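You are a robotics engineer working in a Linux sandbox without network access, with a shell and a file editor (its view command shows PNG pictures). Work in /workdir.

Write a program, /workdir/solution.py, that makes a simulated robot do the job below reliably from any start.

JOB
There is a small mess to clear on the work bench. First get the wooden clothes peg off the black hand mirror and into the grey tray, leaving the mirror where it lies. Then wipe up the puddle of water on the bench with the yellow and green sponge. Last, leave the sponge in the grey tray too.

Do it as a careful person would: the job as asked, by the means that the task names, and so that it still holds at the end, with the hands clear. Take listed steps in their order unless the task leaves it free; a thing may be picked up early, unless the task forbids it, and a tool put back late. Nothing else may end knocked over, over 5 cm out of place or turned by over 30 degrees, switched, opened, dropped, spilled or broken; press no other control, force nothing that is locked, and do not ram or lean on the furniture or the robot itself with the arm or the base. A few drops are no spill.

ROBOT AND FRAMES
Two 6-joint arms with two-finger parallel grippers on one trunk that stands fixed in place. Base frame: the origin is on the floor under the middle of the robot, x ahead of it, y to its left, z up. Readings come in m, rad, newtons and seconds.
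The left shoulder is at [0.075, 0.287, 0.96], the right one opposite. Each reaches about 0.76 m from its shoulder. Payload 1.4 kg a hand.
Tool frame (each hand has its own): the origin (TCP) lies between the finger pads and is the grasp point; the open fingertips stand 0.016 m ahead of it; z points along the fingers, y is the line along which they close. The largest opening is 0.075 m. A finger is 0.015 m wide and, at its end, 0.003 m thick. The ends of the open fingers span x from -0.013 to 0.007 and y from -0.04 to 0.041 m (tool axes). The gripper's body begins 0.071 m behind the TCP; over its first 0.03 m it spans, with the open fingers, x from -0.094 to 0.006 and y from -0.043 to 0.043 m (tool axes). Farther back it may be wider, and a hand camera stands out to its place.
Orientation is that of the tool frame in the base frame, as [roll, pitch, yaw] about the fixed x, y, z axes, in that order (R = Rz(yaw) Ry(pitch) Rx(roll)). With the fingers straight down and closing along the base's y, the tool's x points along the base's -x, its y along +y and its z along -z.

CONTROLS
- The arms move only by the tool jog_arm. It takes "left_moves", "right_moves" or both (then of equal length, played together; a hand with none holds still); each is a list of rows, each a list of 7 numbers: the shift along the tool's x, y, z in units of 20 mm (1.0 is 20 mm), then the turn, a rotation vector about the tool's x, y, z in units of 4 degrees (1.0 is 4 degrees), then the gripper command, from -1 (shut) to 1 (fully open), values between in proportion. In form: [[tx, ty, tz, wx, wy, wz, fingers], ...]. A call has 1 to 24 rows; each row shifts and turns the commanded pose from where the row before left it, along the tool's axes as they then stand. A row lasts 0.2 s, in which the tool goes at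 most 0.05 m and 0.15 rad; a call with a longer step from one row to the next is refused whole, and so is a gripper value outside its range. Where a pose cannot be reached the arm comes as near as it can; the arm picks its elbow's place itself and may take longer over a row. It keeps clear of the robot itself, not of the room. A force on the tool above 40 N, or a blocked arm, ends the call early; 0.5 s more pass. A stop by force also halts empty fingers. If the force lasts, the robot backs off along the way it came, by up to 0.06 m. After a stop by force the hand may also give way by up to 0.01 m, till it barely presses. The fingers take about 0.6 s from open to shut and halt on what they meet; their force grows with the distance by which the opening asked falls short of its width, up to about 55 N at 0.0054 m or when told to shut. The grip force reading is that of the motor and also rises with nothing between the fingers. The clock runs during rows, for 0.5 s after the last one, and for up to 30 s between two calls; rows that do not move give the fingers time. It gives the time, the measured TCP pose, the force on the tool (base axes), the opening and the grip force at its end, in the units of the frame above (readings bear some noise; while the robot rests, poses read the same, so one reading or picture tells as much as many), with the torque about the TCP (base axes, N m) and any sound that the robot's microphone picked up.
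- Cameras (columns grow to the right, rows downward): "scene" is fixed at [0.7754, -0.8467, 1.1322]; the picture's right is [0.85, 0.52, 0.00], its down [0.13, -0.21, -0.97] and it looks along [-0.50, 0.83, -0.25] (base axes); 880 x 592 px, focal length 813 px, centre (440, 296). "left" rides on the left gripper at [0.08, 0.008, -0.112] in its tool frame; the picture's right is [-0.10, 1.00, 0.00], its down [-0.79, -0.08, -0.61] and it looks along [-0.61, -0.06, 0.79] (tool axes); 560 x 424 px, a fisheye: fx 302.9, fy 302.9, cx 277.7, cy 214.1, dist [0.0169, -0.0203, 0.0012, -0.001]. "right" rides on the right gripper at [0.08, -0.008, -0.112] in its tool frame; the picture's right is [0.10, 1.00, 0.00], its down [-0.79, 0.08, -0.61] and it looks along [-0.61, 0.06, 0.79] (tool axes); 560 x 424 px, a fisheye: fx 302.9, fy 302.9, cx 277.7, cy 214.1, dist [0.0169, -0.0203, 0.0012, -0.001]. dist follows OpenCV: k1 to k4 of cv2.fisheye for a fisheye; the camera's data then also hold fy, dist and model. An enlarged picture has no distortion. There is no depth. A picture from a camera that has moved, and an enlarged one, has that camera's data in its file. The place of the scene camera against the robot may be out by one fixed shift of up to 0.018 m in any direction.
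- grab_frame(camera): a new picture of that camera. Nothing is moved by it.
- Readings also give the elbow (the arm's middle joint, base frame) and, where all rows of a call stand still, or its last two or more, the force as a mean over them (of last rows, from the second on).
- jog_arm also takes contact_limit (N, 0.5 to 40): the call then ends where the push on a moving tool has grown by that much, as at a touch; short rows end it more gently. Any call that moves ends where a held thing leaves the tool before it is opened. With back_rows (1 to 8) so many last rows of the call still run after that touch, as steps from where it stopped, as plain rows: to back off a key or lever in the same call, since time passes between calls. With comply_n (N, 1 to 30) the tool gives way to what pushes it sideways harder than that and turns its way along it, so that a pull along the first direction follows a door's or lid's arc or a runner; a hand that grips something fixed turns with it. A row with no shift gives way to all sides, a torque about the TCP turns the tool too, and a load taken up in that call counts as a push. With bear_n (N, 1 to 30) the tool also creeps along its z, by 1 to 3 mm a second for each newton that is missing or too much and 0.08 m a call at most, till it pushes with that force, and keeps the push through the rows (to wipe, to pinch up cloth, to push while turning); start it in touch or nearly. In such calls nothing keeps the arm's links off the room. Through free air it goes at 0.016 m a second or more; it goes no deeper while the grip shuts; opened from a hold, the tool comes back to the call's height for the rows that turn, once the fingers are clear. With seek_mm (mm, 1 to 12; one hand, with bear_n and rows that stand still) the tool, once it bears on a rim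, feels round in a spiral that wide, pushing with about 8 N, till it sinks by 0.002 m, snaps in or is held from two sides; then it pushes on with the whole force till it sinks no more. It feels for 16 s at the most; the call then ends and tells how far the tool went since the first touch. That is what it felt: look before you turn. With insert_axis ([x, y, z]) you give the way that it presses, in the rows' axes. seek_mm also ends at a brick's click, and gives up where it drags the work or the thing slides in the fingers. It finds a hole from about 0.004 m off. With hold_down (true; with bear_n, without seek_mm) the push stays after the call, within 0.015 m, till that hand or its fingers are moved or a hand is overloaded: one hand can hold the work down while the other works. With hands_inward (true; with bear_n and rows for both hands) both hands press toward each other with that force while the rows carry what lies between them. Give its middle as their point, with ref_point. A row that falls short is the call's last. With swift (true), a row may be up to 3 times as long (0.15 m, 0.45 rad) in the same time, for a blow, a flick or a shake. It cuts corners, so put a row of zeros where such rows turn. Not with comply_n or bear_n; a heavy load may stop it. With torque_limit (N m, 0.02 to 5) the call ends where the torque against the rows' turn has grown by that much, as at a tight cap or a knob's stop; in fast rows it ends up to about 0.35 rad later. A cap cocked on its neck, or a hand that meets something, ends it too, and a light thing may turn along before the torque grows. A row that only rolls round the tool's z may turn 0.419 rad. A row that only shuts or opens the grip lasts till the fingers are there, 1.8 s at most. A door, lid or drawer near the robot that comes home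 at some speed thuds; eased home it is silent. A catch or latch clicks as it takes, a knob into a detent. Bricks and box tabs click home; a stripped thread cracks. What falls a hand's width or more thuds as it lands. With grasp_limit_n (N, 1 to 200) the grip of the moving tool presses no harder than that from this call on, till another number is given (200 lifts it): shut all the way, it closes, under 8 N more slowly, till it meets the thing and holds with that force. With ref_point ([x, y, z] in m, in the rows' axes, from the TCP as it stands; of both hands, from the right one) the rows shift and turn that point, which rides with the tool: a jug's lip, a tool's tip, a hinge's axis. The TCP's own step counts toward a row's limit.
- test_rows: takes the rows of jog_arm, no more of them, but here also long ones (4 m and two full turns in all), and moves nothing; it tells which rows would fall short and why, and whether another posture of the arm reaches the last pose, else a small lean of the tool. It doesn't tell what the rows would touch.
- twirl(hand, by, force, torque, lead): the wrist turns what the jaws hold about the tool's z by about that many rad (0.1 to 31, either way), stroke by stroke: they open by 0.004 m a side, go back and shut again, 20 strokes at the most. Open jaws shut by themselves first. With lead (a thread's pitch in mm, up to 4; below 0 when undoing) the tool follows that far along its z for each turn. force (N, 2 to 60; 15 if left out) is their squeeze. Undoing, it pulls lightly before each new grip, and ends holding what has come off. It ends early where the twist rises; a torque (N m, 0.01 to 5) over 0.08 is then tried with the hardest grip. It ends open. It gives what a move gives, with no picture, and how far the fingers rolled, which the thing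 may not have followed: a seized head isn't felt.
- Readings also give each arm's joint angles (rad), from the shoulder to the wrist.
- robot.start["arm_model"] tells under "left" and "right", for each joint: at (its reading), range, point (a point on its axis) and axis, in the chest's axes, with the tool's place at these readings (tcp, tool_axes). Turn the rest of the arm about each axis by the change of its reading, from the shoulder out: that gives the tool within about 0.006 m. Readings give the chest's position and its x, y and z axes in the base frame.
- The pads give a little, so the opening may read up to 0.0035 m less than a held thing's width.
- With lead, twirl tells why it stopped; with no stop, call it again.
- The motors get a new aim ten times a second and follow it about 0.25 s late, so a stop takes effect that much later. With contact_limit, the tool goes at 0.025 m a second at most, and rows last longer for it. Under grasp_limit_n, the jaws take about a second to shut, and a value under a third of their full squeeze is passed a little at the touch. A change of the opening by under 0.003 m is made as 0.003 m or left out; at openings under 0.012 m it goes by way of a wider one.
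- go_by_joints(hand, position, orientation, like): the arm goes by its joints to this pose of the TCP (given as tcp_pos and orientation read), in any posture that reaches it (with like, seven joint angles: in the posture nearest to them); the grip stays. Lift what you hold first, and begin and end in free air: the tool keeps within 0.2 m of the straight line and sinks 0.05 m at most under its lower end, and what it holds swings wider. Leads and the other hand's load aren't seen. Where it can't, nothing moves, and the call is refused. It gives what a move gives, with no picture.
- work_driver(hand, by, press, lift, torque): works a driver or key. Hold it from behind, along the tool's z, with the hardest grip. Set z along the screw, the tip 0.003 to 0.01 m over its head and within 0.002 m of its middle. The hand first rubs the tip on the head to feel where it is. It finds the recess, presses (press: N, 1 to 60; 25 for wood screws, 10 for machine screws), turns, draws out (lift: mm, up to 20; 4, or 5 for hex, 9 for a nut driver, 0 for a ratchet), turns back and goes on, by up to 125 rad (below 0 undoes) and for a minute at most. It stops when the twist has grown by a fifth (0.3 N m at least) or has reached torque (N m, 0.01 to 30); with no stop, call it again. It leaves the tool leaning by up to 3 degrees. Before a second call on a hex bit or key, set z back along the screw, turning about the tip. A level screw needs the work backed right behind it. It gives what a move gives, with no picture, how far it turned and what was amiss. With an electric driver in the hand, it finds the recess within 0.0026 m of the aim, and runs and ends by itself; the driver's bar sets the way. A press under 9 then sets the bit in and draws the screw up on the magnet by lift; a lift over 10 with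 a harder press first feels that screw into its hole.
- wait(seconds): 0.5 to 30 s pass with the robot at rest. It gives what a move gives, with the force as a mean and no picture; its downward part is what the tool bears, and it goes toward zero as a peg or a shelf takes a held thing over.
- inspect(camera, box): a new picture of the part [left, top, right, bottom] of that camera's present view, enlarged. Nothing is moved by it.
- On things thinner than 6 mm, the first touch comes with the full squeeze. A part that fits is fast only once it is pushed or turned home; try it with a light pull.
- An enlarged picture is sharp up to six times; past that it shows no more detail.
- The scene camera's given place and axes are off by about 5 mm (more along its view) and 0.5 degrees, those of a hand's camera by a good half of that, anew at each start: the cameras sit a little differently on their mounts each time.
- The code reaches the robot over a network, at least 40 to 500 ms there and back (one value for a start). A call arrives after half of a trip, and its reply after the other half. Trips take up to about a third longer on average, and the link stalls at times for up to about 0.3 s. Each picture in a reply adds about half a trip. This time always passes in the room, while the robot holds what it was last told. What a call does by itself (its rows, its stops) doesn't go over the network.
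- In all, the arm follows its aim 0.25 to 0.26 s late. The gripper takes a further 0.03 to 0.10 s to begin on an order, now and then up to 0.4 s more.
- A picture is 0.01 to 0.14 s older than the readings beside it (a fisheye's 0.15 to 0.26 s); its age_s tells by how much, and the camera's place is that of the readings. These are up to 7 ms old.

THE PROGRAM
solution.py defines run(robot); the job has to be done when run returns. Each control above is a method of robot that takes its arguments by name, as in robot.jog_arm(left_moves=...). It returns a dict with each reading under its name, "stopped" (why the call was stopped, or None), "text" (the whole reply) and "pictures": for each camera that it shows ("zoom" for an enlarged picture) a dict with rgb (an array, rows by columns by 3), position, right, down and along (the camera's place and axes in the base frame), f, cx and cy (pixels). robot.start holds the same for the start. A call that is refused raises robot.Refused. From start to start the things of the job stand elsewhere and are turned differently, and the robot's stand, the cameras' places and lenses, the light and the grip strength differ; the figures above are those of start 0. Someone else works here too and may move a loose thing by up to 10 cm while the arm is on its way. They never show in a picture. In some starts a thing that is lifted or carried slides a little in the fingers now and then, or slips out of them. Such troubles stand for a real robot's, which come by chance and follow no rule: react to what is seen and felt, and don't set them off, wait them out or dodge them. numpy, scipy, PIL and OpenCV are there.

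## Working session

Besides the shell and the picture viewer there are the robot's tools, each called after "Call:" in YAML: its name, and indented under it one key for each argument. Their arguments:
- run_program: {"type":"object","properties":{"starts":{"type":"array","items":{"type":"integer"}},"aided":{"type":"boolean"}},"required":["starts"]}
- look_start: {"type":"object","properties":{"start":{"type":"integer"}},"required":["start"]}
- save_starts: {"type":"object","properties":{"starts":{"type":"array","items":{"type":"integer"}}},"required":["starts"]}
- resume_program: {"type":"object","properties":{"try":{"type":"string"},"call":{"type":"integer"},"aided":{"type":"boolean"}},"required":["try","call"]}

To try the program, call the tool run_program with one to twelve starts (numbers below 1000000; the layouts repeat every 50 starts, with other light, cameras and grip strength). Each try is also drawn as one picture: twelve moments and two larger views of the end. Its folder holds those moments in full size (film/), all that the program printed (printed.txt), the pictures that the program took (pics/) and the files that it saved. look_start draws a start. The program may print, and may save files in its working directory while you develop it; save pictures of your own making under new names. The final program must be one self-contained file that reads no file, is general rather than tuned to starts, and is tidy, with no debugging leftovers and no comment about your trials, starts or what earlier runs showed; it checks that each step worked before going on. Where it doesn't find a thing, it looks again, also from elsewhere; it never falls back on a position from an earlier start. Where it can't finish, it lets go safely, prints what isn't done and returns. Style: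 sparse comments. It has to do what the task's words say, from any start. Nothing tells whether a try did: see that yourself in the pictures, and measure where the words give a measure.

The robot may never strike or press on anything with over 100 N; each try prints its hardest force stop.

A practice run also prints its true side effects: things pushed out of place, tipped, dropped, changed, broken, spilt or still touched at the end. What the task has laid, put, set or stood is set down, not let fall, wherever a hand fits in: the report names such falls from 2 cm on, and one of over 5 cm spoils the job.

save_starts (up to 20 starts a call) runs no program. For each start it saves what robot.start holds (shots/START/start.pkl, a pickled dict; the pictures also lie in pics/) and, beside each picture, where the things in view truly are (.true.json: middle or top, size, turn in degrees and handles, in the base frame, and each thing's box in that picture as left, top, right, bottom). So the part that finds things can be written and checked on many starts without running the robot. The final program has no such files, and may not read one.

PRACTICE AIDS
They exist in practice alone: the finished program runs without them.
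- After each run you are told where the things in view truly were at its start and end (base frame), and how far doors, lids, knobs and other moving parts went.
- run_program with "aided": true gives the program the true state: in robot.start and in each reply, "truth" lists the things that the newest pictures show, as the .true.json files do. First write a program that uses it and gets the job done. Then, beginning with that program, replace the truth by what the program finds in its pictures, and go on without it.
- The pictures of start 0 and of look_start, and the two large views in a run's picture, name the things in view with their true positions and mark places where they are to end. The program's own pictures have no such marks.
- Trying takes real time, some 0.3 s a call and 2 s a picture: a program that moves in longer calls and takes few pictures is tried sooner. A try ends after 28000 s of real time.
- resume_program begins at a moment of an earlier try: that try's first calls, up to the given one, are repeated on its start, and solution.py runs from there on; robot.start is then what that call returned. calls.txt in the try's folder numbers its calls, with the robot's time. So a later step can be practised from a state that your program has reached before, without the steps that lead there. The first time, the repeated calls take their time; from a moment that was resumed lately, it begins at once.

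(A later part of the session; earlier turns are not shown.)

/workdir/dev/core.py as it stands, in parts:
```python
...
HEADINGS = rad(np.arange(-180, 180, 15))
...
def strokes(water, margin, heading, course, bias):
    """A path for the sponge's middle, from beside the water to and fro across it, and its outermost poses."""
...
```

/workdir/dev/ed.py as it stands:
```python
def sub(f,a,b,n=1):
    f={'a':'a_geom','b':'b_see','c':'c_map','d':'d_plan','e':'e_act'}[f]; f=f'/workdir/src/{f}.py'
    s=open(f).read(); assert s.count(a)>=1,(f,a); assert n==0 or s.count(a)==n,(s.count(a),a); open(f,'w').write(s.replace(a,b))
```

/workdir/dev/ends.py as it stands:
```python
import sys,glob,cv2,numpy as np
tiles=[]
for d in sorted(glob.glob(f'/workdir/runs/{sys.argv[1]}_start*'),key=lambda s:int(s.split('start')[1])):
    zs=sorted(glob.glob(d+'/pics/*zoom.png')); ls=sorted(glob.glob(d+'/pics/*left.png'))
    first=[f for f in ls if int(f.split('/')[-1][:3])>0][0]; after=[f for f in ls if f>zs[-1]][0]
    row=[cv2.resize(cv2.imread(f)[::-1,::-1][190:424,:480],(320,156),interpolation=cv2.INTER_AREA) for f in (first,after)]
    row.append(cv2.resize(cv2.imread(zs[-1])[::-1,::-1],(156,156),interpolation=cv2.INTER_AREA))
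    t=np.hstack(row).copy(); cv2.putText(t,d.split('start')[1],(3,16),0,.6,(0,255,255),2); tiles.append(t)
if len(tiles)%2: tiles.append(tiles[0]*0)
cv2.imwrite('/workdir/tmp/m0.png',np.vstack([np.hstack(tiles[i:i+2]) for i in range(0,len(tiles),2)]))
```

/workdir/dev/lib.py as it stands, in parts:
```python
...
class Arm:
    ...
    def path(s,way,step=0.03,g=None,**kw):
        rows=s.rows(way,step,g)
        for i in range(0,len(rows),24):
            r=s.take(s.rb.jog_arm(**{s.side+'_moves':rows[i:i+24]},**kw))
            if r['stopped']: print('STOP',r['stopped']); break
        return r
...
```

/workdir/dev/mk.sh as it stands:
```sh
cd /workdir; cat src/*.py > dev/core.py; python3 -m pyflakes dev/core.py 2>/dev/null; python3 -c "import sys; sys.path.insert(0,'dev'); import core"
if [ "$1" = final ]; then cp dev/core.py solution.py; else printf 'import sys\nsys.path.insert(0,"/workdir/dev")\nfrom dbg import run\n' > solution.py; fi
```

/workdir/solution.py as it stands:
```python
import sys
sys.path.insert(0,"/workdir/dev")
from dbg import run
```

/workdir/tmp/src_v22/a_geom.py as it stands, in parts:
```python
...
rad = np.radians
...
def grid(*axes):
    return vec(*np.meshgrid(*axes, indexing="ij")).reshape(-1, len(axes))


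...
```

Call:
run_program:
  starts: [34,82,84,86,88]
  aided: true

```text
start 34: the program ran to its end; ended at 312 s after 169 calls; force stops 0; side effects: none; picture: runs/027_start34/film.png
truly, at the start (base frame, m): clothes peg middle [0.496, -0.15, 0.817], turned -90.0 degrees; tray middle [0.491, 0.285, 0.808], turned -73.0 degrees; sponge middle [0.642, 0.001, 0.816]; hand mirror middle [0.5, -0.15, 0.806], turned -90.0 degrees; labelled spray head middle [0.511, 0.353, 0.91], turned -156.0 degrees; labelled spray trigger middle [0.528, 0.361, 0.978], turned to -0.0 degrees (shut 0.0, open 22.0); labelled spray bottle middle [0.505, 0.351, 0.886], turned -156.0 degrees; beige jaw middle [0.504, -0.146, 0.817], turned to -0.0 degrees (shut 0.0, open 16.0)
truly, at the end (base frame, m): clothes peg middle [0.44, 0.293, 0.809], turned 108.0 degrees; tray middle [0.491, 0.285, 0.808], turned -73.0 degrees; sponge middle [0.506, 0.234, 0.82]; hand mirror middle [0.5, -0.15, 0.806], turned -90.0 degrees; labelled spray head middle [0.511, 0.353, 0.91], turned -156.0 degrees; labelled spray trigger middle [0.528, 0.361, 0.978], turned to -0.0 degrees (shut 0.0, open 22.0); labelled spray bottle middle [0.505, 0.351, 0.886], turned -156.0 degrees; beige jaw middle [0.434, 0.288, 0.809], turned to -0.0 degrees (shut 0.0, open 16.0)
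truly, parts that move: labelled spray trigger turns from 0 (shut) to 22 (open) degrees: -0 at the start, -0 to -0 on the way, -0 at the end; beige jaw turns from 0 (shut) to 16 (open) degrees: -0 at the start, -0 to -0 on the way, -0 at the end; top left drawer slides from 0 (shut) to 400 (open) mm: 0 at the start, 0 to 0 on the way, 0 at the end; left cupboard door turns from 0 (shut) to 95 (open) degrees: 0 at the start, 0 to 0 on the way, 0 at the end; middle left drawer slides from 0 (shut) to 400 (open) mm: 0 at the start, 0 to 0 on the way, 0 at the end
Done: peg and sponge are in the tray, and the bench is dry.

start 82: the program ran to its end; ended at 321 s after 182 calls; force stops 0; side effects: none; picture: runs/027_start82/film.png
truly, at the start (base frame, m): clothes peg middle [0.496, -0.2, 0.817], turned -90.0 degrees; tray middle [0.484, 0.175, 0.808], turned 0.0 degrees; sponge middle [0.607, -0.016, 0.816]; hand mirror middle [0.5, -0.2, 0.806], turned -90.0 degrees; labelled spray head middle [0.425, 0.214, 0.91], turned -83.0 degrees; labelled spray trigger middle [0.423, 0.233, 0.978], turned to -0.0 degrees (shut 0.0, open 22.0); labelled spray bottle middle [0.426, 0.208, 0.886], turned -83.0 degrees; beige jaw middle [0.504, -0.196, 0.817], turned to -0.0 degrees (shut 0.0, open 16.0); top left drawer middle [0.59, 0.135, 0.667], slid to 0.0 (shut 0.0, open 0.4)
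truly, at the end (base frame, m): clothes peg middle [0.561, 0.158, 0.809], turned -60.0 degrees; tray middle [0.486, 0.176, 0.808], turned 0.0 degrees; sponge middle [0.49, 0.133, 0.82]; hand mirror middle [0.5, -0.2, 0.806], turned -90.0 degrees; labelled spray trigger middle [0.424, 0.234, 0.978], turned to -0.0 degrees (shut 0.0, open 22.0); labelled spray head middle [0.427, 0.215, 0.91], turned -83.0 degrees; labelled spray bottle middle [0.428, 0.209, 0.886], turned -83.0 degrees; beige jaw middle [0.566, 0.165, 0.809], turned to -0.0 degrees (shut 0.0, open 16.0)
truly, parts that move: labelled spray trigger turns from 0 (shut) to 22 (open) degrees: -0 at the start, -0 to -0 on the way, -0 at the end; beige jaw turns from 0 (shut) to 16 (open) degrees: -0 at the start, -0 to -0 on the way, -0 at the end; top left drawer slides from 0 (shut) to 400 (open) mm: 0 at the start, 0 to 0 on the way, 0 at the end; left cupboard door turns from 0 (shut) to 95 (open) degrees: 0 at the start, 0 to 0 on the way, 0 at the end; middle left drawer slides from 0 (shut) to 400 (open) mm: 0 at the start, 0 to 0 on the way, 0 at the end
Done: peg and sponge are in the tray, and the bench is dry.

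start 84: the program ran to its end; ended at 309 s after 166 calls; force stops 0; side effects: none; picture: runs/027_start84/film.png
truly, at the start (base frame, m): clothes peg middle [0.496, -0.15, 0.817], turned -90.0 degrees; tray middle [0.491, 0.285, 0.808], turned -73.0 degrees; sponge middle [0.642, 0.001, 0.816]; hand mirror middle [0.5, -0.15, 0.806], turned -90.0 degrees; labelled spray head middle [0.511, 0.353, 0.91], turned -156.0 degrees; labelled spray trigger middle [0.528, 0.361, 0.978], turned to -0.0 degrees (shut 0.0, open 22.0); labelled spray bottle middle [0.505, 0.35, 0.886], turned -156.0 degrees; beige jaw middle [0.504, -0.146, 0.817], turned to -0.0 degrees (shut 0.0, open 16.0)
truly, at the end (base frame, m): clothes peg middle [0.566, 0.227, 0.809], turned 61.0 degrees; tray middle [0.491, 0.285, 0.808], turned -73.0 degrees; sponge middle [0.49, 0.243, 0.82]; hand mirror middle [0.499, -0.15, 0.806], turned -90.0 degrees; labelled spray head middle [0.511, 0.353, 0.91], turned -156.0 degrees; labelled spray trigger middle [0.528, 0.361, 0.978], turned to -0.0 degrees (shut 0.0, open 22.0); labelled spray bottle middle [0.505, 0.35, 0.886], turned -156.0 degrees; beige jaw middle [0.558, 0.228, 0.809], turned to -0.0 degrees (shut 0.0, open 16.0)
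truly, parts that move: labelled spray trigger turns from 0 (shut) to 22 (open) degrees: -0 at the start, -0 to -0 on the way, -0 at the end; beige jaw turns from 0 (shut) to 16 (open) degrees: -0 at the start, -0 to -0 on the way, -0 at the end; top left drawer slides from 0 (shut) to 400 (open) mm: 0 at the start, 0 to 0 on the way, 0 at the end; left cupboard door turns from 0 (shut) to 95 (open) degrees: 0 at the start, 0 to 0 on the way, 0 at the end; middle left drawer slides from 0 (shut) to 400 (open) mm: 0 at the start, 0 to 0 on the way, 0 at the end
Done: peg and sponge are in the tray, and the bench is dry.

start 86: the program ran to its end; ended at 196 s after 120 calls; force stops 0; side effects: none; picture: runs/027_start86/film.png
truly, at the start (base frame, m): clothes peg middle [0.446, -0.15, 0.817], turned -90.0 degrees; tray middle [0.47, 0.24, 0.808], turned -90.0 degrees; sponge middle [0.582, -0.054, 0.816]; hand mirror middle [0.45, -0.15, 0.806], turned -90.0 degrees; labelled spray head middle [0.509, 0.299, 0.91], turned -173.0 degrees; labelled spray trigger middle [0.528, 0.301, 0.978], turned to -0.0 degrees (shut 0.0, open 22.0); labelled spray bottle middle [0.503, 0.298, 0.886], turned -173.0 degrees; beige jaw middle [0.454, -0.146, 0.817], turned to -0.0 degrees (shut 0.0, open 16.0); top left drawer middle [0.54, 0.185, 0.667], slid to 0.0 (shut 0.0, open 0.4)
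truly, at the end (base frame, m): clothes peg middle [0.527, 0.177, 0.809], turned 75.0 degrees; tray middle [0.47, 0.24, 0.808], turned -90.0 degrees; sponge middle [0.444, 0.188, 0.82]; hand mirror middle [0.45, -0.15, 0.806], turned -90.0 degrees; labelled spray head middle [0.509, 0.299, 0.91], turned -173.0 degrees; labelled spray trigger middle [0.528, 0.301, 0.978], turned to -0.0 degrees (shut 0.0, open 22.0); labelled spray bottle middle [0.503, 0.298, 0.886], turned -173.0 degrees; beige jaw middle [0.519, 0.175, 0.809], turned to -0.0 degrees (shut 0.0, open 16.0)
truly, parts that move: labelled spray trigger turns from 0 (shut) to 22 (open) degrees: -0 at the start, -0 to -0 on the way, -0 at the end; beige jaw turns from 0 (shut) to 16 (open) degrees: -0 at the start, -0 to -0 on the way, -0 at the end; top left drawer slides from 0 (shut) to 400 (open) mm: 0 at the start, 0 to 0 on the way, 0 at the end; left cupboard door turns from 0 (shut) to 95 (open) degrees: 0 at the start, 0 to 0 on the way, 0 at the end; middle left drawer slides from 0 (shut) to 400 (open) mm: 0 at the start, 0 to 0 on the way, 0 at the end
Done: peg and sponge are in the tray, and the bench is dry.

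start 88: the program ran to its end; ended at 225 s after 137 calls; force stops 0; side effects: none; picture: runs/027_start88/film.png
truly, at the start (base frame, m): clothes peg middle [0.446, -0.2, 0.817], turned -90.0 degrees; tray middle [0.435, 0.218, 0.808], turned -3.0 degrees; sponge middle [0.569, 0.006, 0.816]; hand mirror middle [0.45, -0.2, 0.806], turned -90.0 degrees; labelled spray head middle [0.378, 0.26, 0.91], turned -85.0 degrees; labelled spray trigger middle [0.376, 0.279, 0.978], turned to -0.0 degrees (shut 0.0, open 22.0); labelled spray bottle middle [0.378, 0.254, 0.886], turned -85.0 degrees; beige jaw middle [0.454, -0.196, 0.817], turned to -0.0 degrees (shut 0.0, open 16.0); top left drawer middle [0.54, 0.135, 0.667], slid to 0.0 (shut 0.0, open 0.4)
truly, at the end (base frame, m): clothes peg middle [0.407, 0.167, 0.809], turned -77.0 degrees; tray middle [0.435, 0.218, 0.808], turned -2.0 degrees; sponge middle [0.499, 0.166, 0.82]; hand mirror middle [0.45, -0.2, 0.806], turned -90.0 degrees; labelled spray trigger middle [0.376, 0.279, 0.978], turned to -0.0 degrees (shut 0.0, open 22.0); labelled spray head middle [0.378, 0.26, 0.91], turned -85.0 degrees; labelled spray bottle middle [0.378, 0.254, 0.886], turned -85.0 degrees; beige jaw middle [0.413, 0.172, 0.809], turned to -0.0 degrees (shut 0.0, open 16.0)
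truly, parts that move: labelled spray trigger turns from 0 (shut) to 22 (open) degrees: -0 at the start, -0 to -0 on the way, -0 at the end; beige jaw turns from 0 (shut) to 16 (open) degrees: -0 at the start, -0 to -0 on the way, -0 at the end; top left drawer slides from 0 (shut) to 400 (open) mm: 0 at the start, 0 to 0 on the way, 0 at the end; left cupboard door turns from 0 (shut) to 95 (open) degrees: 0 at the start, 0 to 0 on the way, 0 at the end; middle left drawer slides from 0 (shut) to 400 (open) mm: 0 at the start, 0 to 0 on the way, 0 at the end
Done: peg and sponge are in the tray, and the bench is dry.
```

```bash
cd /workdir; python3 dev/sum.py 027; grep -h TRUE runs/027_*/log.txt; sed -n 22,45p runs/027_start34/log.txt | cut -c1-170; python3 dev/ends.py 027
```

```text
34 |P bench:r10 |P tray:l-10 |S drag:r45 |S wipe:l35b tray:l35b w0 w0 | 311s 169c 32l
82 |P bench:r10 |P tray:l18 |S drag:r45 |S wipe:r42b tray:r42b w0 w0 | 320s 182c 34l
84 |P bench:r10 |P tray:l-10 |S drag:r45 |S wipe:l35b tray:l35b w0 w0 | 309s 166c 32l
86 |P tray:l42 |S wipe:r35b tray:r35b w0 w0 | 196s 120c 23l
88 |P tray:r42 |S drag:l45 |S wipe:l28 tray:l28 w0 w0 | 224s 137c 27l
  151 TRUE tray [0.484, 0.175, 0.808] 0.0 -> [0.486, 0.176, 0.808] 0.0 # 88
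  151 TRUE labelled spray bottle [0.426, 0.208, 0.886] -83.0 -> [0.428, 0.209, 0.886] -83.0 # 88
   49  look 6 r f m s p fix [ -1. -12.  -2.] [-0.6  2.2 -1.7] tcp [ 0.502 -0.161  0.849] sp [ 0.644 -0.003  1.439] peg [ 0.5   -0.156  1.547]
   53    move r 1 [ 0.5   -0.159  0.832] err [-0.  -0.8  0.7] 0.1 gap 0.0360 0.0N D 0.453 # 28
   53  look 7 r f m s p fix [ -1. -12.  -2.] [-0.7  2.3 -1.7] tcp [ 0.501 -0.159  0.832] sp [ 0.643 -0.003  1.437] peg [ 0.5   -0.156  1.544]
   61    move r 1 [ 0.489 -0.161  0.86 ] err [-0.5  1.3  1.4] 0.3 gap 0.0129 14.1N D 0.451 # 33
   61  look 8 l f t m s fix [-2. -4. -0.] [-4.   0.3  3.5] tcp [0.307 0.376 1.068] sp [ 0.645 -0.004  1.439] peg [ 0.489 -0.161  1.555]
   61   plan peg held 11.9 right pitch 10 back 0.000 wipe False kind bench [ 0.436 -0.064  1.309]
   61 PUT right [ 0.436 -0.064  1.309] # 34
   66    move r 5 [ 0.42  -0.077  0.861] err [-1.8 -2.3  1.1] 0.5 gap 0.0129 14.4N D 0.429 # 36
   66  look 9 r m s fix [ -0. -14.  -2.] [-1.3  2.2 -1.6] tcp [ 0.421 -0.079  0.86 ] sp [ 0.645 -0.003  1.436] peg [ 0.42  -0.077  1.311]
   70    move r 1 [ 0.426 -0.072  0.843] err [-1.4 -0.5  0.1] 0.3 gap 0.0129 14.4N D 0.430 # 39
   73    move r 2 [ 0.438 -0.065  0.822] err [2.5 0.5 2. ] 1.0 gap 0.0129 14.5N D 0.433 # 41
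   78    move r 1 [ 0.435 -0.074  0.837] err [1.8 1.6 1.1] 0.6 gap 0.0360 0.0N D 0.432 # 44
   81    move r 1 [ 0.421 -0.081  0.872] err [-1.9  0.6 -0.3] 0.3 gap 0.0360 0.1N D 0.430 # 46
   81  look 10 r m s p fix [ -1. -14.  -2.] [-1.3  2.2 -1.6] tcp [ 0.422 -0.081  0.871] sp [ 0.645 -0.003  1.434] peg [ 0.439 -0.06   1.319]
   81 TAKE peg # 47
   81   plan peg  7.5 left pitch -10 back 0.000 wipe False kind tray [ 0.44   0.292 -1.285]
   81 PARK right # 47
   88    move r 15 [ 0.304 -0.362  1.065] err [-5.4 11.4 -2.7] 3.3 gap 0.0360 0.0N D 0.397 # 49
   90    move r 1 [ 0.309 -0.374  1.069] err [-0.2 -0.4  1.3] 0.4 gap 0.0360 0.1N D 0.402 # 51
   99    move l 24 [ 0.433 -0.038  0.866] err [ 0.4  5.3 -0.8] 4.4 gap 0.0751 0.0N D 0.487 # 54
   99  look 11 l m s p fix [ 5.  4. -2.] [-0.3  2.6  4.6] tcp [ 0.44  -0.036  0.864] sp [ 0.644 -0.004  1.433] peg [ 0.439 -0.059  1.315]
  105    move l 1 [ 0.442 -0.051  0.838] err [0.3 0.2 1.9] 0.5 gap 0.0360 0.0N D 0.473 # 58
  105  look 12 l f m s p fix [ 5.  5. -3.] [-0.4  3.1  4.4] tcp [ 0.443 -0.05   0.837] sp [ 0.643 -0.004  1.435] peg [ 0.439 -0.059  1.317]
  108    move l 1 [ 0.44  -0.056  0.817] err [-0.   0.8 -0.3] 0.3 gap 0.0360 0.0N D 0.471 # 61
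```

View /workdir/tmp/m0.png

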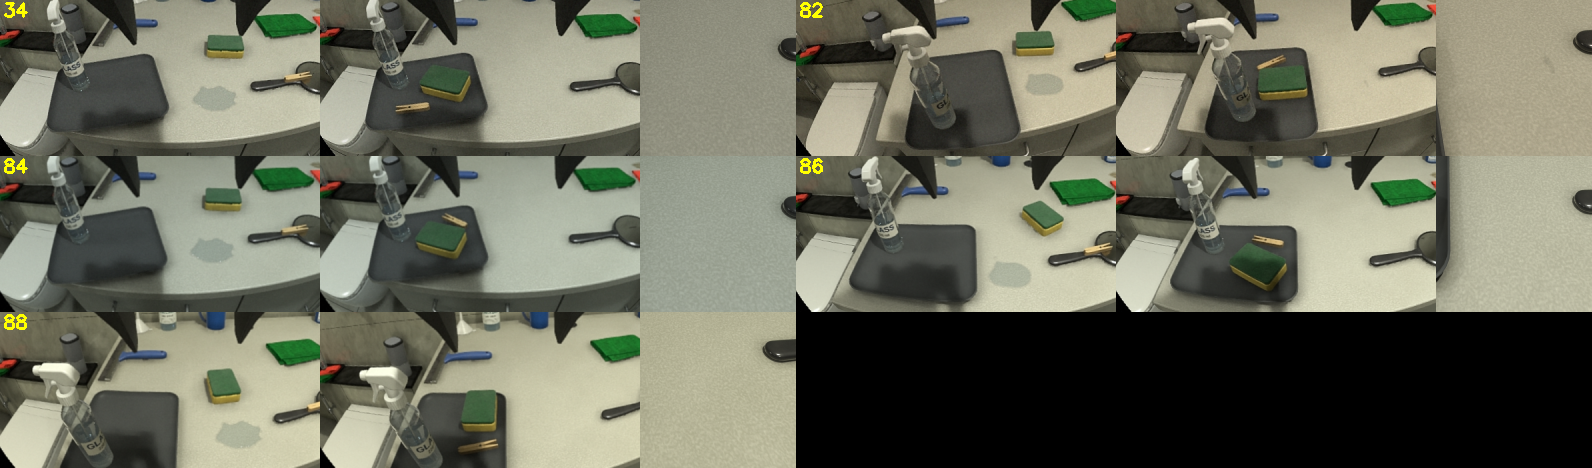

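```bash
cd /workdir; ls runs/027_start82/pics | grep zoom; ls runs/027_start82/ov | grep w; python3 - <<'E'
import cv2,glob,numpy as np
zs=sorted(glob.glob('/workdir/runs/027_start82/pics/*zoom.png'))
ws=sorted(glob.glob('/workdir/runs/027_start82/ov/*w.jpg'))
a=np.hstack([cv2.resize(cv2.imread(f)[::-1,::-1],(420,420),interpolation=cv2.INTER_AREA) for f in zs])
b=np.hstack([cv2.resize(cv2.imread(f),(420,210)) for f in ws])
cv2.imwrite('/workdir/tmp/m0.png',np.vstack([a,b]))
E
cat src/c_map.py
```

```text
193_zoom.json
193_zoom.png
212_zoom.json
212_zoom.png
030w.jpg
032w.jpg
def find_bottle(views):
    """Where the spray bottle stands in the tray: busy from every side, with a white head."""
    spots = grid(np.arange(-0.12, 0.12, 0.004), np.arange(-0.096, 0.096, 0.004))
    spots = spots[TRAY.distance(spots) < -0.03]
    scores = []
    for view, tray in views:
        light, warm, cool = view.tints(0.8)
        shade = np.log(light + 0.04)
        busy = np.hypot(*np.gradient(shade)) + np.maximum(-warm - 0.04, 0).clip(0, 0.08)
        busy = ramp(cv2.GaussianBlur(busy, (0, 0), 2.0), 0.015, 0.05)
        white = ramp(cool, 0.01, 0.045) * ramp(warm, -0.08, -0.04) * ramp(light, 0.4, 0.6)
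        feet = to_world(tray, spots)[:, None]
        ray = feet - view.camera[0][:2]
        side = vec(-ray[..., 1], ray[..., 0]) / norm(ray)[..., None]
        parts = []
        for image, widths, heights in ((busy, (-0.018, 0, 0.018), np.arange(0.006, 0.1, 0.012)),
                                       (white, (-0.007, 0, 0.007), np.arange(0.16, 0.205, 0.008))):
            across, z = grid(widths, heights).T
            values = view.sample(image, at_height(feet + across[:, None] * side, BENCH + z))
            parts.append(np.nan_to_num(values, nan=0.4).mean(1))
        scores.append(parts[0] + 0.5 * parts[1])
    score = np.mean(scores, 0)
    best = score > score.max() - 0.04
    return spots[best].mean(0), score.max() - np.median(score)


CELL = 0.002
CELLS = grid(*(np.arange(*span, CELL) for span in WORK_AREA))
CELL_ROWS = len(np.arange(*WORK_AREA[0], CELL))


def bare_bench(world, view, held):
    """A picture mask of what isn't covered by one of the known things."""
    mask = view.hidden.copy()
    for name in set(SLABS) & world.known - set(held):
        for part in world.corners(name):
            margin = 0.003 * view.f / norm(part.mean(0) - view.camera[0])
            view.cover(mask, part, int(2.5 + margin))
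    return mask == 0


def tint_map(world, view, held, blur):
    """Brightness and tints of each bare cell of the bench; NaN where it can't be seen."""
    bare = bare_bench(world, view, held)
    points = at_height(CELLS, BENCH)
    maps = np.array([view.sample(np.where(bare, image, np.nan), points) for image in view.tints(blur)])
    maps[:, to_local(world["front"], CELLS)[:, 0] < 0.01] = np.nan
    return maps


def wetness(maps):
    """Near 1 on water, which takes a little red out of the bench's colour in light and shade alike."""
    light, warm, cool = maps
    return ramp(warm, -0.008, -0.03) * ramp(warm, -0.1, -0.07) * ramp(cool, -0.03, 0.0) * ramp(light, 0.2, 0.3)


def patches(mask, least_area):
    """The cells of each connected patch, largest first."""
    mask = cv2.morphologyEx(np.uint8(mask).reshape(CELL_ROWS, -1), cv2.MORPH_OPEN, np.ones((2, 2)))
    count, labels = cv2.connectedComponents(mask)
    found = [CELLS[labels.ravel() == i] for i in range(1, count)]
    return sorted((p for p in found if len(p) * CELL ** 2 > least_area), key=len, reverse=True)


def find_puddle(world, maps):
    """Cells that look wet in at least two views and dry in hardly any."""
    wet = np.array([wetness(m) for m in maps])
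    count = np.isfinite(wet).sum(0)
    mask = (np.nansum(wet, 0) > 0.5 * count) & ((wet > 0.4).sum(0) >= np.minimum(count, 2).clip(1))
    found = patches(mask & (CELLS[:, 1] < world["tray"][1]), 0.4e-4)
    if not found or len(found[0]) * CELL ** 2 < 5e-4:
        return CELLS[:0]
    return np.vstack([p for p in found if norm(p.mean(0) - found[0].mean(0)) < 0.07])


def find_clutter(maps):
    """Cells that are strongly coloured in every view of them."""
    coloured = np.abs(maps[:, 1]) > 0.1
    return CELLS[coloured.any(0) & (coloured | np.isnan(maps[:, 1])).all(0)][::5]


def water_left(maps, area, spill, before, drop):
    """The wet cells of this area, and the share of the spill's place that was in view."""
    light, warm, cool = maps
    inside = cKDTree(area).query(CELLS, distance_upper_bound=CELL)[0] < CELL / 2
    shown = warm[inside & np.isfinite(warm)]
    wet = wetness((light, warm - (np.percentile(shown, 60) if len(shown) > len(spill) else 0), cool))
    index = cKDTree(CELLS)
    unseen = before[np.isnan(wet[index.query(before)[1]])]
    left = np.vstack([unseen, *patches(inside & (wet > 0.1), drop)])
    return left, np.isfinite(wet[index.query(spill)[1]]).mean()
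```

View /workdir/tmp/m0.png

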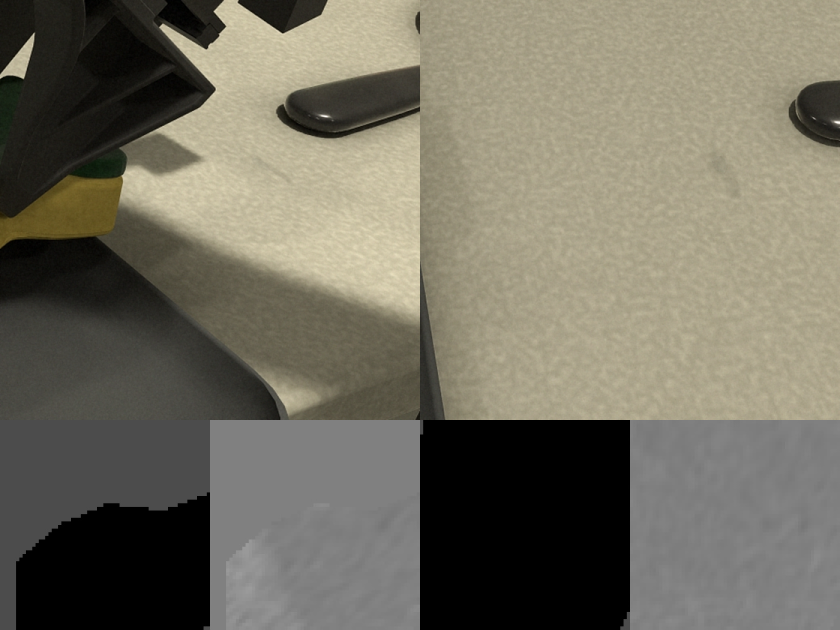

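```bash
cd /workdir; sed -n 135,345p src/d_plan.py
```

```text
    turn, roll = grid([0, np.pi], rad([-12, -8, -4, 0, 4, 8, 12])).T
    poses = world[grip.name] + vec(0.0, 0.0, turn)
    p, R = grip_pose(grip, poses, world.floor(grip.name, poses), roll)
    above = entry(grip, p, R)
    cost = strain(world, grip, R, [p, above, raised(grip.side, above, 0.03)])
    cost += (roll / rad(HOLDS[grip.name].easy_roll)) ** 2
    best = cost.argmin()
    return cost[best], poses[best], roll[best]


def free_room(world, points, names):
    """How near these outlines (..., k, 2) come to the named things and the bottle."""
    gaps = [world.distance(name, points) for name in names if name in world.known]
    return np.min(gaps + [norm(points - world.bottle) - BOTTLE[0][0]], 0).min(-1)


def tray_spots(world, name):
    local = grid(np.arange(-0.1, 0.101, 0.0125), np.arange(-0.075, 0.076, 0.0125))
    places = to_world(world["tray"], local)
    poses = np.vstack([vec(*places.T, world["tray"][2] + h) for h in HEADINGS])
    points = to_world(poses, SLABS[name][0].outline(0.02)[0])
    wall = -world.distance("tray", points).max(-1) - TRAY_WALL
    others = set(LOOSE) - {name}
    room = free_room(world, points, others)
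    for other in others & world.known:
        room = np.minimum(room, norm(poses[:, :2] - world[other][:2]) - 0.035)
    cost = (3 * ramp(wall, 0.02, 0.002) ** 2 + 3 * ramp(room, 0.03, 0.008) ** 2
            + 3 * ramp(to_local(world["front"], poses)[:, 0], 0.08, 0.02)
            + 4 * norm(poses[:, :2] - world["tray"][:2]))
    if name == "peg" and world.sponge_spot is not None:
        kept = SPONGE.distance(to_local(world.sponge_spot, points)).min(-1)
        cost += 4 * ramp(kept, 0.035, 0.012) ** 2 + 30 * ramp(kept, 0.012, -0.03)
    keep = (wall > 0.002) & (room > 0.008) & (norm(poses[:, :2] - world.bottle) > 0.04)
    return poses[keep], cost[keep]


def marks_cost(marks, name, poses):
    """The cost of laying the thing on or near these marked points of the bench."""
    if not len(marks):
        return np.zeros(len(poses))
    points = to_world(poses, np.vstack([SLABS[name][0].outline(0.02)[0], [0, 0]]))
    room = cKDTree(marks).query(points, distance_upper_bound=0.04)[0].min(-1)
    return 3 * ramp(room, 0.03, 0.01) ** 2 + IMPOSSIBLE * (room < 0.01)


def bench_cost(world, name, poses):
    points = to_world(poses, SLABS[name][0].outline(0.02)[0])
    room = np.minimum(free_room(world, points, set(SLABS) - {name}),
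                      to_local(world["front"], points)[..., 0].min(-1) - 0.012)
    return 4 * ramp(room, 0.035, 0.012) ** 2 + beyond(0.012 - room) + marks_cost(world.clutter, name, poses)


def bench_spots(world, name):
    places = grid(world["front"][0] + np.arange(0.04, 0.29, 0.015),
                  np.arange(world["mirror"][1] - 0.15, world["tray"][1], 0.02))
    poses = np.vstack([vec(*places.T, h) for h in HEADINGS])
    cost = bench_cost(world, name, poses)
    return poses[cost < IMPOSSIBLE], cost[cost < IMPOSSIBLE]


def strokes(water, margin, heading, course, bias):
    """A path for the sponge's middle, from beside the water to and fro across it, and its outermost poses."""
    frame = np.array([0.0, 0.0, heading + course])
    local = to_local(frame, water)
    half = np.roll([SPONGE.length, SPONGE.width], int(abs(np.sin(course)) > 0.5)) / 2
    extent = np.ptp(local, axis=0) / 2
    spread = np.maximum(extent + margin + 0.003 - half, (0.028, 0.005))
    middle = local.min(0) + extent + bias * (spread + half - extent - margin - (0.003, 0))
    lanes = np.linspace(-1, 1, int(np.ceil(2 * spread[1] / half[1])) + 1)
    turns = [(end * (-1) ** i, lane) for i, lane in enumerate([*lanes, *lanes[::-1]]) for end in (-1, 1)]
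    path = middle + spread * np.array(turns)
    path[0, 0] = min(path[0, 0], local[:, 0].min() - half[0] - 0.003)
    keys = np.vstack([path[0], middle + spread * grid((-1, 1), (-1, 1))])
    return [vec(*to_world(frame, points).T, heading) for points in (path, keys)]


def wipe_options(world):
    """Paths that cover the water, their costs, and their outermost poses."""
    kinds = grid(HEADINGS, rad([0, 90, 180, 270]), (-1, 0, 1), (-1, 0, 1))
    margin = 0.022 if world.wipes else 0.012
    paths, keys = zip(*(strokes(world.water, margin, *kind[:2], kind[2:]) for kind in kinds))
    keys = np.array(keys)
    points = to_world(keys, SPONGE.outline(0.012)[0])
    room = free_room(world, points, ("tray", "mirror", "peg")).min(-1)
    front = to_local(world["front"], points)[..., 0].min((1, 2))
    cost = (4 * ramp(room, 0.025, 0.003) ** 2 + 20 * ramp(room, 0.003, -0.012) + beyond(-0.012 - room)
            + 2 * ramp(front, 0.01, -0.03) + 2 * np.abs(kinds[:, 2:]).sum(1))
    keep = np.flatnonzero(cost < min(cost.min() + 15, IMPOSSIBLE))
    return [paths[i] for i in keep], cost[keep], keys[keep]


def best_wipe(world, grip, options):
    paths, cost, keys = options
    if not paths:
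        return IMPOSSIBLE, None
    cost = cost + rest_strain(world, grip, keys, SQUEEZED).max(1)
    return cost.min(), paths[cost.argmin()]


def detour(world, side, a, b):
    """The cost of carrying a thing from a to b if the arm has to swing past the bottle."""
    base = arm_base(side)[:2]
    ray = world.bottle - base
    frame = np.r_[base, np.arctan2(ray[1], ray[0])]
    a, b = to_local(frame, a), to_local(frame, b)
    reach = np.maximum(norm(a), norm(b)) - norm(ray)
    return 9 * (a[..., 1] * b[..., 1] < 0) * ramp(reach, -0.09, -0.03)


def best_spot(world, grip, spots, source):
    poses, cost = spots
    if not len(poses):
        return IMPOSSIBLE, None
    cost = cost + rest_strain(world, grip, poses) + detour(world, grip.side, source, poses)
    return cost.min(), poses[cost.argmin()]


def drag_poses(grip, pose, spots):
    """Tool poses with both fingertips on the sponge's top, before and after it slides to the spots."""
    pull = at_height(spots - pose, 0.0)
    touch = at_height(pose, BENCH + SPONGE.height) - 0.01 * pull / norm(pull)[..., None]
    ahead, turn = outward(grip.side, touch), spots[..., 2] - pose[2]
    heading = np.arctan2(ahead[..., 1], ahead[..., 0])
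    attitudes = [attitude(heading + share * turn, grip.pitch) for share in (-0.4, 0.6)]
    return [(point - R @ FINGERTIPS.mean(0), R) for point, R in zip((touch, touch + pull), attitudes)]


def drag_plans(world, onward):
    """Ways to slide the sponge to where it is easier to grip; `onward` gives the cost from there."""
    pose, shifts = world["sponge"], np.arange(-0.075, 0.08, 0.015)
    moves = grid(shifts, shifts, rad(np.arange(-45, 46, 15)))
    moves = moves[np.abs(norm(moves[:, :2]) - 0.048) < 0.035]
    passed = to_world(pose + np.multiply.outer((0, 0.33, 0.67), moves), SPONGE.outline(0.02)[0])
    room = free_room(world, passed, ("tray", "mirror", "peg"))
    spots = pose + moves
    cost = (bench_cost(world, "sponge", spots) + marks_cost(world.water, "sponge", spots)
            + beyond(np.minimum(room[0], 0.006) - room.min(0)) + 8 * norm(moves * (1, 1, 0.06)))
    spots, cost = spots[cost < IMPOSSIBLE], cost[cost < IMPOSSIBLE]
    if not len(spots):
        return
    cost += onward(spots)
    for side, pitch in product(SIGN, rad([20, 33, 45])):
        grip = Grip("sponge", side, pitch, 0.0)
        total = cost + np.max([strain(world, grip, R, [p, raised(side, p, 0.035)], DRAG_GAP)
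                               for p, R in drag_poses(grip, pose, spots)], 0)
        yield Plan(total.min() + distrust(world, grip), "drag", grip, False, spots[total.argmin()])


# The kinds are "tray", "bench" and "drag". With `wipe`, the water comes before the spot.
Plan = namedtuple("Plan", "cost kind grip wipe spot")


def plan(world, name, relays, held=None):
    """The best grip and what to do with it, looking ahead to one change of grip."""
    hold, relay = HOLDS[name], RELAY * (1 + relays)
    grips = [Grip(name, side, rad(pitch), back) for side, pitch, back in product(SIGN, hold.pitches, hold.backs)]
    first = {held: 0} if held else {g: pick_options(world, g)[0] + grip_cost(g) + distrust(world, g) for g in grips}
    first = {g: cost for g, cost in first.items() if cost < IMPOSSIBLE}
    wet = name == "sponge" and len(world.water) > 0
    source = world.water.mean(0) if wet else world[name]
    spots, wipes = tray_spots(world, name), wet and wipe_options(world)
    stow = {g: best_spot(world, g, spots, source) for g in grips}
    wipe = {g: best_wipe(world, g, wipes)[0] + grip_cost(g) / 2 if wet else 0 for g in grips}
    least = min(stow[g][0] + grip_cost(g) for g in grips)
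    finish = {g: wipe[g] + min(stow[g][0], least + relay + 4) for g in grips}

    def onward(poses, rest):
        either = np.stack([poses, poses + (0, 0, np.pi)])
        costs = [rest_strain(world, g, either).min(0) + grip_cost(g) + rest[g]
                 for g in grips if rest[g] < IMPOSSIBLE]
        return np.min(costs + [np.full(len(poses), IMPOSSIBLE)], 0)

    plans = [Plan(IMPOSSIBLE, *[None] * 4)]
    plans += [Plan(cost + wipe[g] + stow[g][0], "tray", g, wet, stow[g][1]) for g, cost in first.items()]
    if name == "sponge" and not held:
        plans += [p._replace(cost=p.cost + relay / 2) for p in drag_plans(world, partial(onward, rest=finish))]
    poses, room = bench_spots(world, name)
    if first and len(poses) and min(p.cost for p in plans) > min(first.values()) + least + relay:
        ways = [(False, marks_cost(world.water, name, poses) + onward(poses, finish))]
        if wet:
            ways.append((True, 2 + onward(poses, {g: stow[g][0] for g in grips})))
        for g, cost in first.items():
            cost = cost + relay + room + rest_strain(world, g, poses) + detour(world, g.side, world[name], poses)
            plans += [Plan((cost + rest).min() + wiped * wipe[g], "bench", g, wiped, poses[(cost + rest).argmin()])
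                      for wiped, rest in ways]
    best = min(plans, key=lambda p: p.cost)
    return best if best.kind else None


def sponge_spot(world):
    """Where the sponge will go in the tray, so that the peg can leave it room."""
    world = deepcopy(world)
    for relays in range(4):
        best = plan(world, "sponge", relays)
        if best is None or best.kind == "tray":
            return best and best.spot
        world.set("sponge", best.spot)
        if best.wipe:
            world.water = world.water[:0]


def passage_cost(world, side, p, R, gap, grip, other):
    """The cost of passing through these poses. A load is best low and over the bench."""
    centres, radii = arm_balls(p, R, posture(side, p, R), gap)
    apart = cKDTree(other[0]).query(centres[:, ::2], distance_upper_bound=0.16)[0]
    apart = np.min(apart - radii[::2] - 0.04, -1).clip(-1, 1)
    cost = (5 * ramp(apart, 0.07, 0.01) ** 2 + beyond(0.01 - apart) + 20 * ramp(p[:, 0], 0.26, 0.2)
            + room_strain(world, side, p, R, gap, [grip.name] if grip else []))
    centres, radii = centres[:, :2], radii[:2]
    if grip:
        centres, radii = p[:, None] + load_points(grip) @ np.swapaxes(R, -1, -2), np.zeros(1)
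```

```bash
cd /workdir; grep -n "survey water" runs/027_start82/log.txt; sed -n '/TAKE sponge/,$p' runs/027_start82/log.txt | tail -48 | cut -c1-170; ls runs/027_start82/ov
```

```text
15:   33 survey water 889 [ 0.486 -0.005] [0.06  0.074] bottle [0.431 0.207] mount [array([ 1.94 ,  0.969, -0.953]), array([-3.677, -0.527,  4.381])]
  207  look 21 r t s fix [ 1. -2. -1.] [-0.1 -0.1  0.9] tcp [ 0.582 -0.049  0.863] sp [ 0.599 -0.015  1.095] peg [ 0.568  0.158 -1.066]
  211    move r 1 [ 0.587 -0.04   0.854] err [1.8 1.1 1.3] 0.3 gap 0.0748 0.0N D 0.475 # 119
  211  look 22 r t s fix [ 2. -2. -1.] [-0.2 -0.2  0.8] tcp [ 0.587 -0.04   0.854] sp [ 0.598 -0.011  1.107] peg [ 0.568  0.158 -1.066]
  214    move r 1 [ 0.585 -0.037  0.853] err [ 0.2  1.  -0. ] 0.3 gap 0.0748 0.0N D 0.475 # 122
  214  look 23 r t s fix [ 2. -1. -1.] [-0.1 -0.2  0.7] tcp [ 0.585 -0.037  0.853] sp [ 0.598 -0.011  1.099] peg [ 0.568  0.158 -1.066]
  218    move r 1 [ 0.585 -0.031  0.839] err [-2.3 -0.3 -0.3] 0.4 gap 0.0748 0.0N D 0.476 # 125
  218  look 24 r t s fix [ 2. -1. -1.] [-0.2 -0.2  0.7] tcp [ 0.585 -0.031  0.84 ] sp [ 0.598 -0.01   1.083] peg [ 0.568  0.158 -1.066]
  221    move r 1 [ 0.595 -0.023  0.825] err [ 3.7 -0.7  0.2] 0.4 gap 0.0748 0.0N D 0.481 # 128
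  224    move r 1 [ 0.589 -0.024  0.823] err [-2.  -1.3 -2.4] 0.2 gap 0.0748 0.0N D 0.477 # 130
  224  look 25 r t s fix [ 2. -2. -1.] [-0.4 -0.2  0.7] tcp [ 0.59  -0.024  0.822] sp [ 0.596 -0.006  1.039] peg [ 0.568  0.158 -1.066]
  227    move r 1 [ 0.589 -0.018  0.825] err [0.3 0.1 0.1] 0.2 gap 0.0748 0.1N D 0.475 # 133
  227  look 26 r t s fix [ 2. -2. -2.] [-0.5 -0.2  0.7] tcp [ 0.589 -0.017  0.825] sp [ 0.597 -0.007  1.095] peg [ 0.568  0.158 -1.066]
  236    move r 1 [ 0.574 -0.025  0.866] err [-2.  -1.4 -3.4] 0.6 gap 0.0402 6.8N D 0.475 # 138
  236  look 27 l f t m p fix [-4. -6. -7.] [-1.3  3.8 -0.1] tcp [0.306 0.373 1.063] sp [ 0.58  -0.013  1.107] peg [ 0.569  0.155 -1.058]
  236   plan sponge held 11.2 right pitch 42 back 0.014 wipe True kind tray [0.492 0.134 1.561]
  236 WIPE right # 139
  243    move r 8 [0.537 0.004 0.867] err [-2.5 -2.1  0.1] 0.9 gap 0.0402 6.4N D 0.460 # 141
  243  look 28 r t m p fix [ 1. -8. -4.] [-1.   0.6  1.1] tcp [0.538 0.    0.866] sp [0.551 0.004 0.005] peg [ 0.568  0.156 -1.05 ]
  246    move r 1 [0.546 0.011 0.85 ] err [0.8 0.5 0.1] 0.3 gap 0.0402 6.9N D 0.463 # 144
  250    move r 1 [0.555 0.016 0.829] err [1.6 0.1 3.4] 0.4 gap 0.0402 7.0N D 0.467 # 146
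  252    move r 1 [0.554 0.018 0.827] err [0.7 2.3 2.3] 0.5 gap 0.0403 6.8N D 0.467 # 148
  270    move r 14 [0.487 0.01  0.865] err [-1.1  3.8 -2.1] 0.7 gap 0.0402 6.1N D 0.424 # 152
  270   plan sponge held 9.3 right pitch 42 back 0.014 wipe False kind tray [0.492 0.134 1.563]
  270 PUT right [0.492 0.134 1.563] # 152
  276    move r 9 [0.485 0.107 0.871] err [ 4.4 -1.5 -0.4] 1.1 gap 0.0402 6.3N D 0.493 # 154
  276  look 29 r t p fix [ 5. -6. -3.] [ 0.2 -0.4  0.9] tcp [0.485 0.106 0.869] sp [0.485 0.121 1.553] peg [ 0.566  0.164 -1.038]
  280    move r 1 [0.482 0.112 0.853] err [-2.6 -1.1 -0.7] 0.5 gap 0.0402 6.1N D 0.497 # 157
  280  look 30 l f t m p fix [-5. -6. -7.] [-1.2  3.7 -0.1] tcp [0.305 0.372 1.063] sp [0.482 0.126 1.57 ] peg [ 0.568  0.159 -1.037]
  280 WATER 0 share 0.66
  285    move r 2 [0.493 0.122 0.831] err [1.2 1.9 3.9] 0.6 gap 0.0403 6.4N D 0.502 # 161
  289    move r 1 [0.494 0.106 0.86 ] err [1.6 0.3 0.2] 0.4 gap 0.0750 0.0N D 0.500 # 164
  293    move r 1 [0.485 0.096 0.898] err [ 0.9 -0.3  2.8] 0.5 gap 0.0750 0.1N D 0.496 # 166
  293  look 31 r t s p fix [ 5. -6. -3.] [ 0.1 -0.4  0.9] tcp [0.485 0.095 0.897] sp [0.495 0.13  1.583] peg [ 0.567  0.16  -1.03 ]
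  293 INSPECT_RESULT # 167
  293 PARK left # 167
  293 PARK right # 167
  302    move r 21 [ 0.308 -0.362  1.07 ] err [-6.7  3.4  3.2] 0.5 gap 0.0750 0.2N D 0.399 # 170
  307    move l 12 [0.333 0.113 1.063] err [ 8.3 19.3 -0.1] 5.0 gap 0.0750 0.1N D 0.431 # 172
  310    move l 1 [0.325 0.094 1.062] err [-0.1  0.3 -1.7] 0.8 gap 0.0750 0.0N D 0.430 # 174
  310  look 32 l f t m s p fix [ 3. 14. -9.] [ 3.6  2.2 -0.4] tcp [0.325 0.094 1.059] sp [0.493 0.13  1.589] peg [ 0.568  0.158 -1.069]
  310 WATER 0 share 1.00
  310  look 33 l f t m s p fix [  3.  14. -10.] [ 3.5  2.1 -0.4] tcp [0.325 0.094 1.058] sp [0.493 0.13  1.589] peg [ 0.569  0.158 -1.09 ]
  310 PARK left # 177
  317    move l 13 [0.309 0.374 1.062] err [ -4.  -19.9   2.4] 5.7 gap 0.0750 0.1N D 0.393 # 179
  320    move l 1 [0.312 0.394 1.058] err [-0.7  0.  -1.8] 0.3 gap 0.0750 0.1N D 0.385 # 181
  320  look 34 l f t m s p fix [-4. -6. -8.] [-1.6  3.7 -0.3] tcp [0.31  0.394 1.058] sp [0.493 0.131 1.579] peg [ 0.569  0.156 -1.072]
  320 PRINT Done: peg and sponge are in the tray, and the bench is dry.
  320 END calls 182 looks 34
001.jpg
002.jpg
003.jpg
004.jpg
005.jpg
006.jpg
007.jpg
008.jpg
009.jpg
010.jpg
011.jpg
012.jpg
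013.jpg
014.jpg
015.jpg
016.jpg
017.jpg
018.jpg
019.jpg
020.jpg
021.jpg
022.jpg
023.jpg
024.jpg
025.jpg
026.jpg
027.jpg
028.jpg
029.jpg
030.jpg
030w.jpg
031.jpg
032.jpg
032w.jpg
033.jpg
034.jpg
```

```bash
cd /workdir; cp -r src tmp/src_v27; python3 - <<'E'
import sys; sys.path.insert(0,'dev')
from ed import sub
sub('d','''    kinds = grid(HEADINGS, rad([0, 90, 180, 270]), (-1, 0, 1), (-1, 0, 1))
    margin = 0.022 if world.wipes else 0.012
    paths, keys = zip(*(strokes(world.water, margin, *kind[:2], kind[2:]) for kind in kinds))
''','''    margins = [0.022] if world.wipes else [0.012, 0.02]
    kinds = grid(margins, HEADINGS, rad([0, 90, 180, 270]), (-1, 0, 1), (-1, 0, 1))
    paths, keys = zip(*(strokes(world.water, *kind[:3], kind[3:]) for kind in kinds))
''')
sub('d','''2 * np.abs(kinds[:, 2:]).sum(1))''','''2 * np.abs(kinds[:, 3:]).sum(1) + 1.5 * (kinds[:, 0] < 0.015))''')
E
grep -n "def grid" -A4 src/a_geom.py; grep -n "SPONGE *=" src/*.py; bash dev/mk.sh; ls dev
```

```text
57:def grid(*axes):
58-    return vec(*np.meshgrid(*axes, indexing="ij")).reshape(-1, len(axes))
59-
60-
61-def turned(rotvec):
src/a_geom.py:131:SPONGE = Slab(0.093, 0.063, 0.008, 0.032)
__pycache__
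aid.py
core.py
dbg.py
drag.py
early.py
ed.py
ends.py
fr2.py
fr3.py
fr4.py
fric.py
gt.py
lg.sh
lib.py
mk.sh
mt.py
off.py
ov.py
plantest.py
plot.py
pt.sh
replay.py
rp.py
rv.py
sheet.py
shots.py
sum.py
touch.py
vis.py
waydbg.py
waytest.py
zt.py
zt2.py
```

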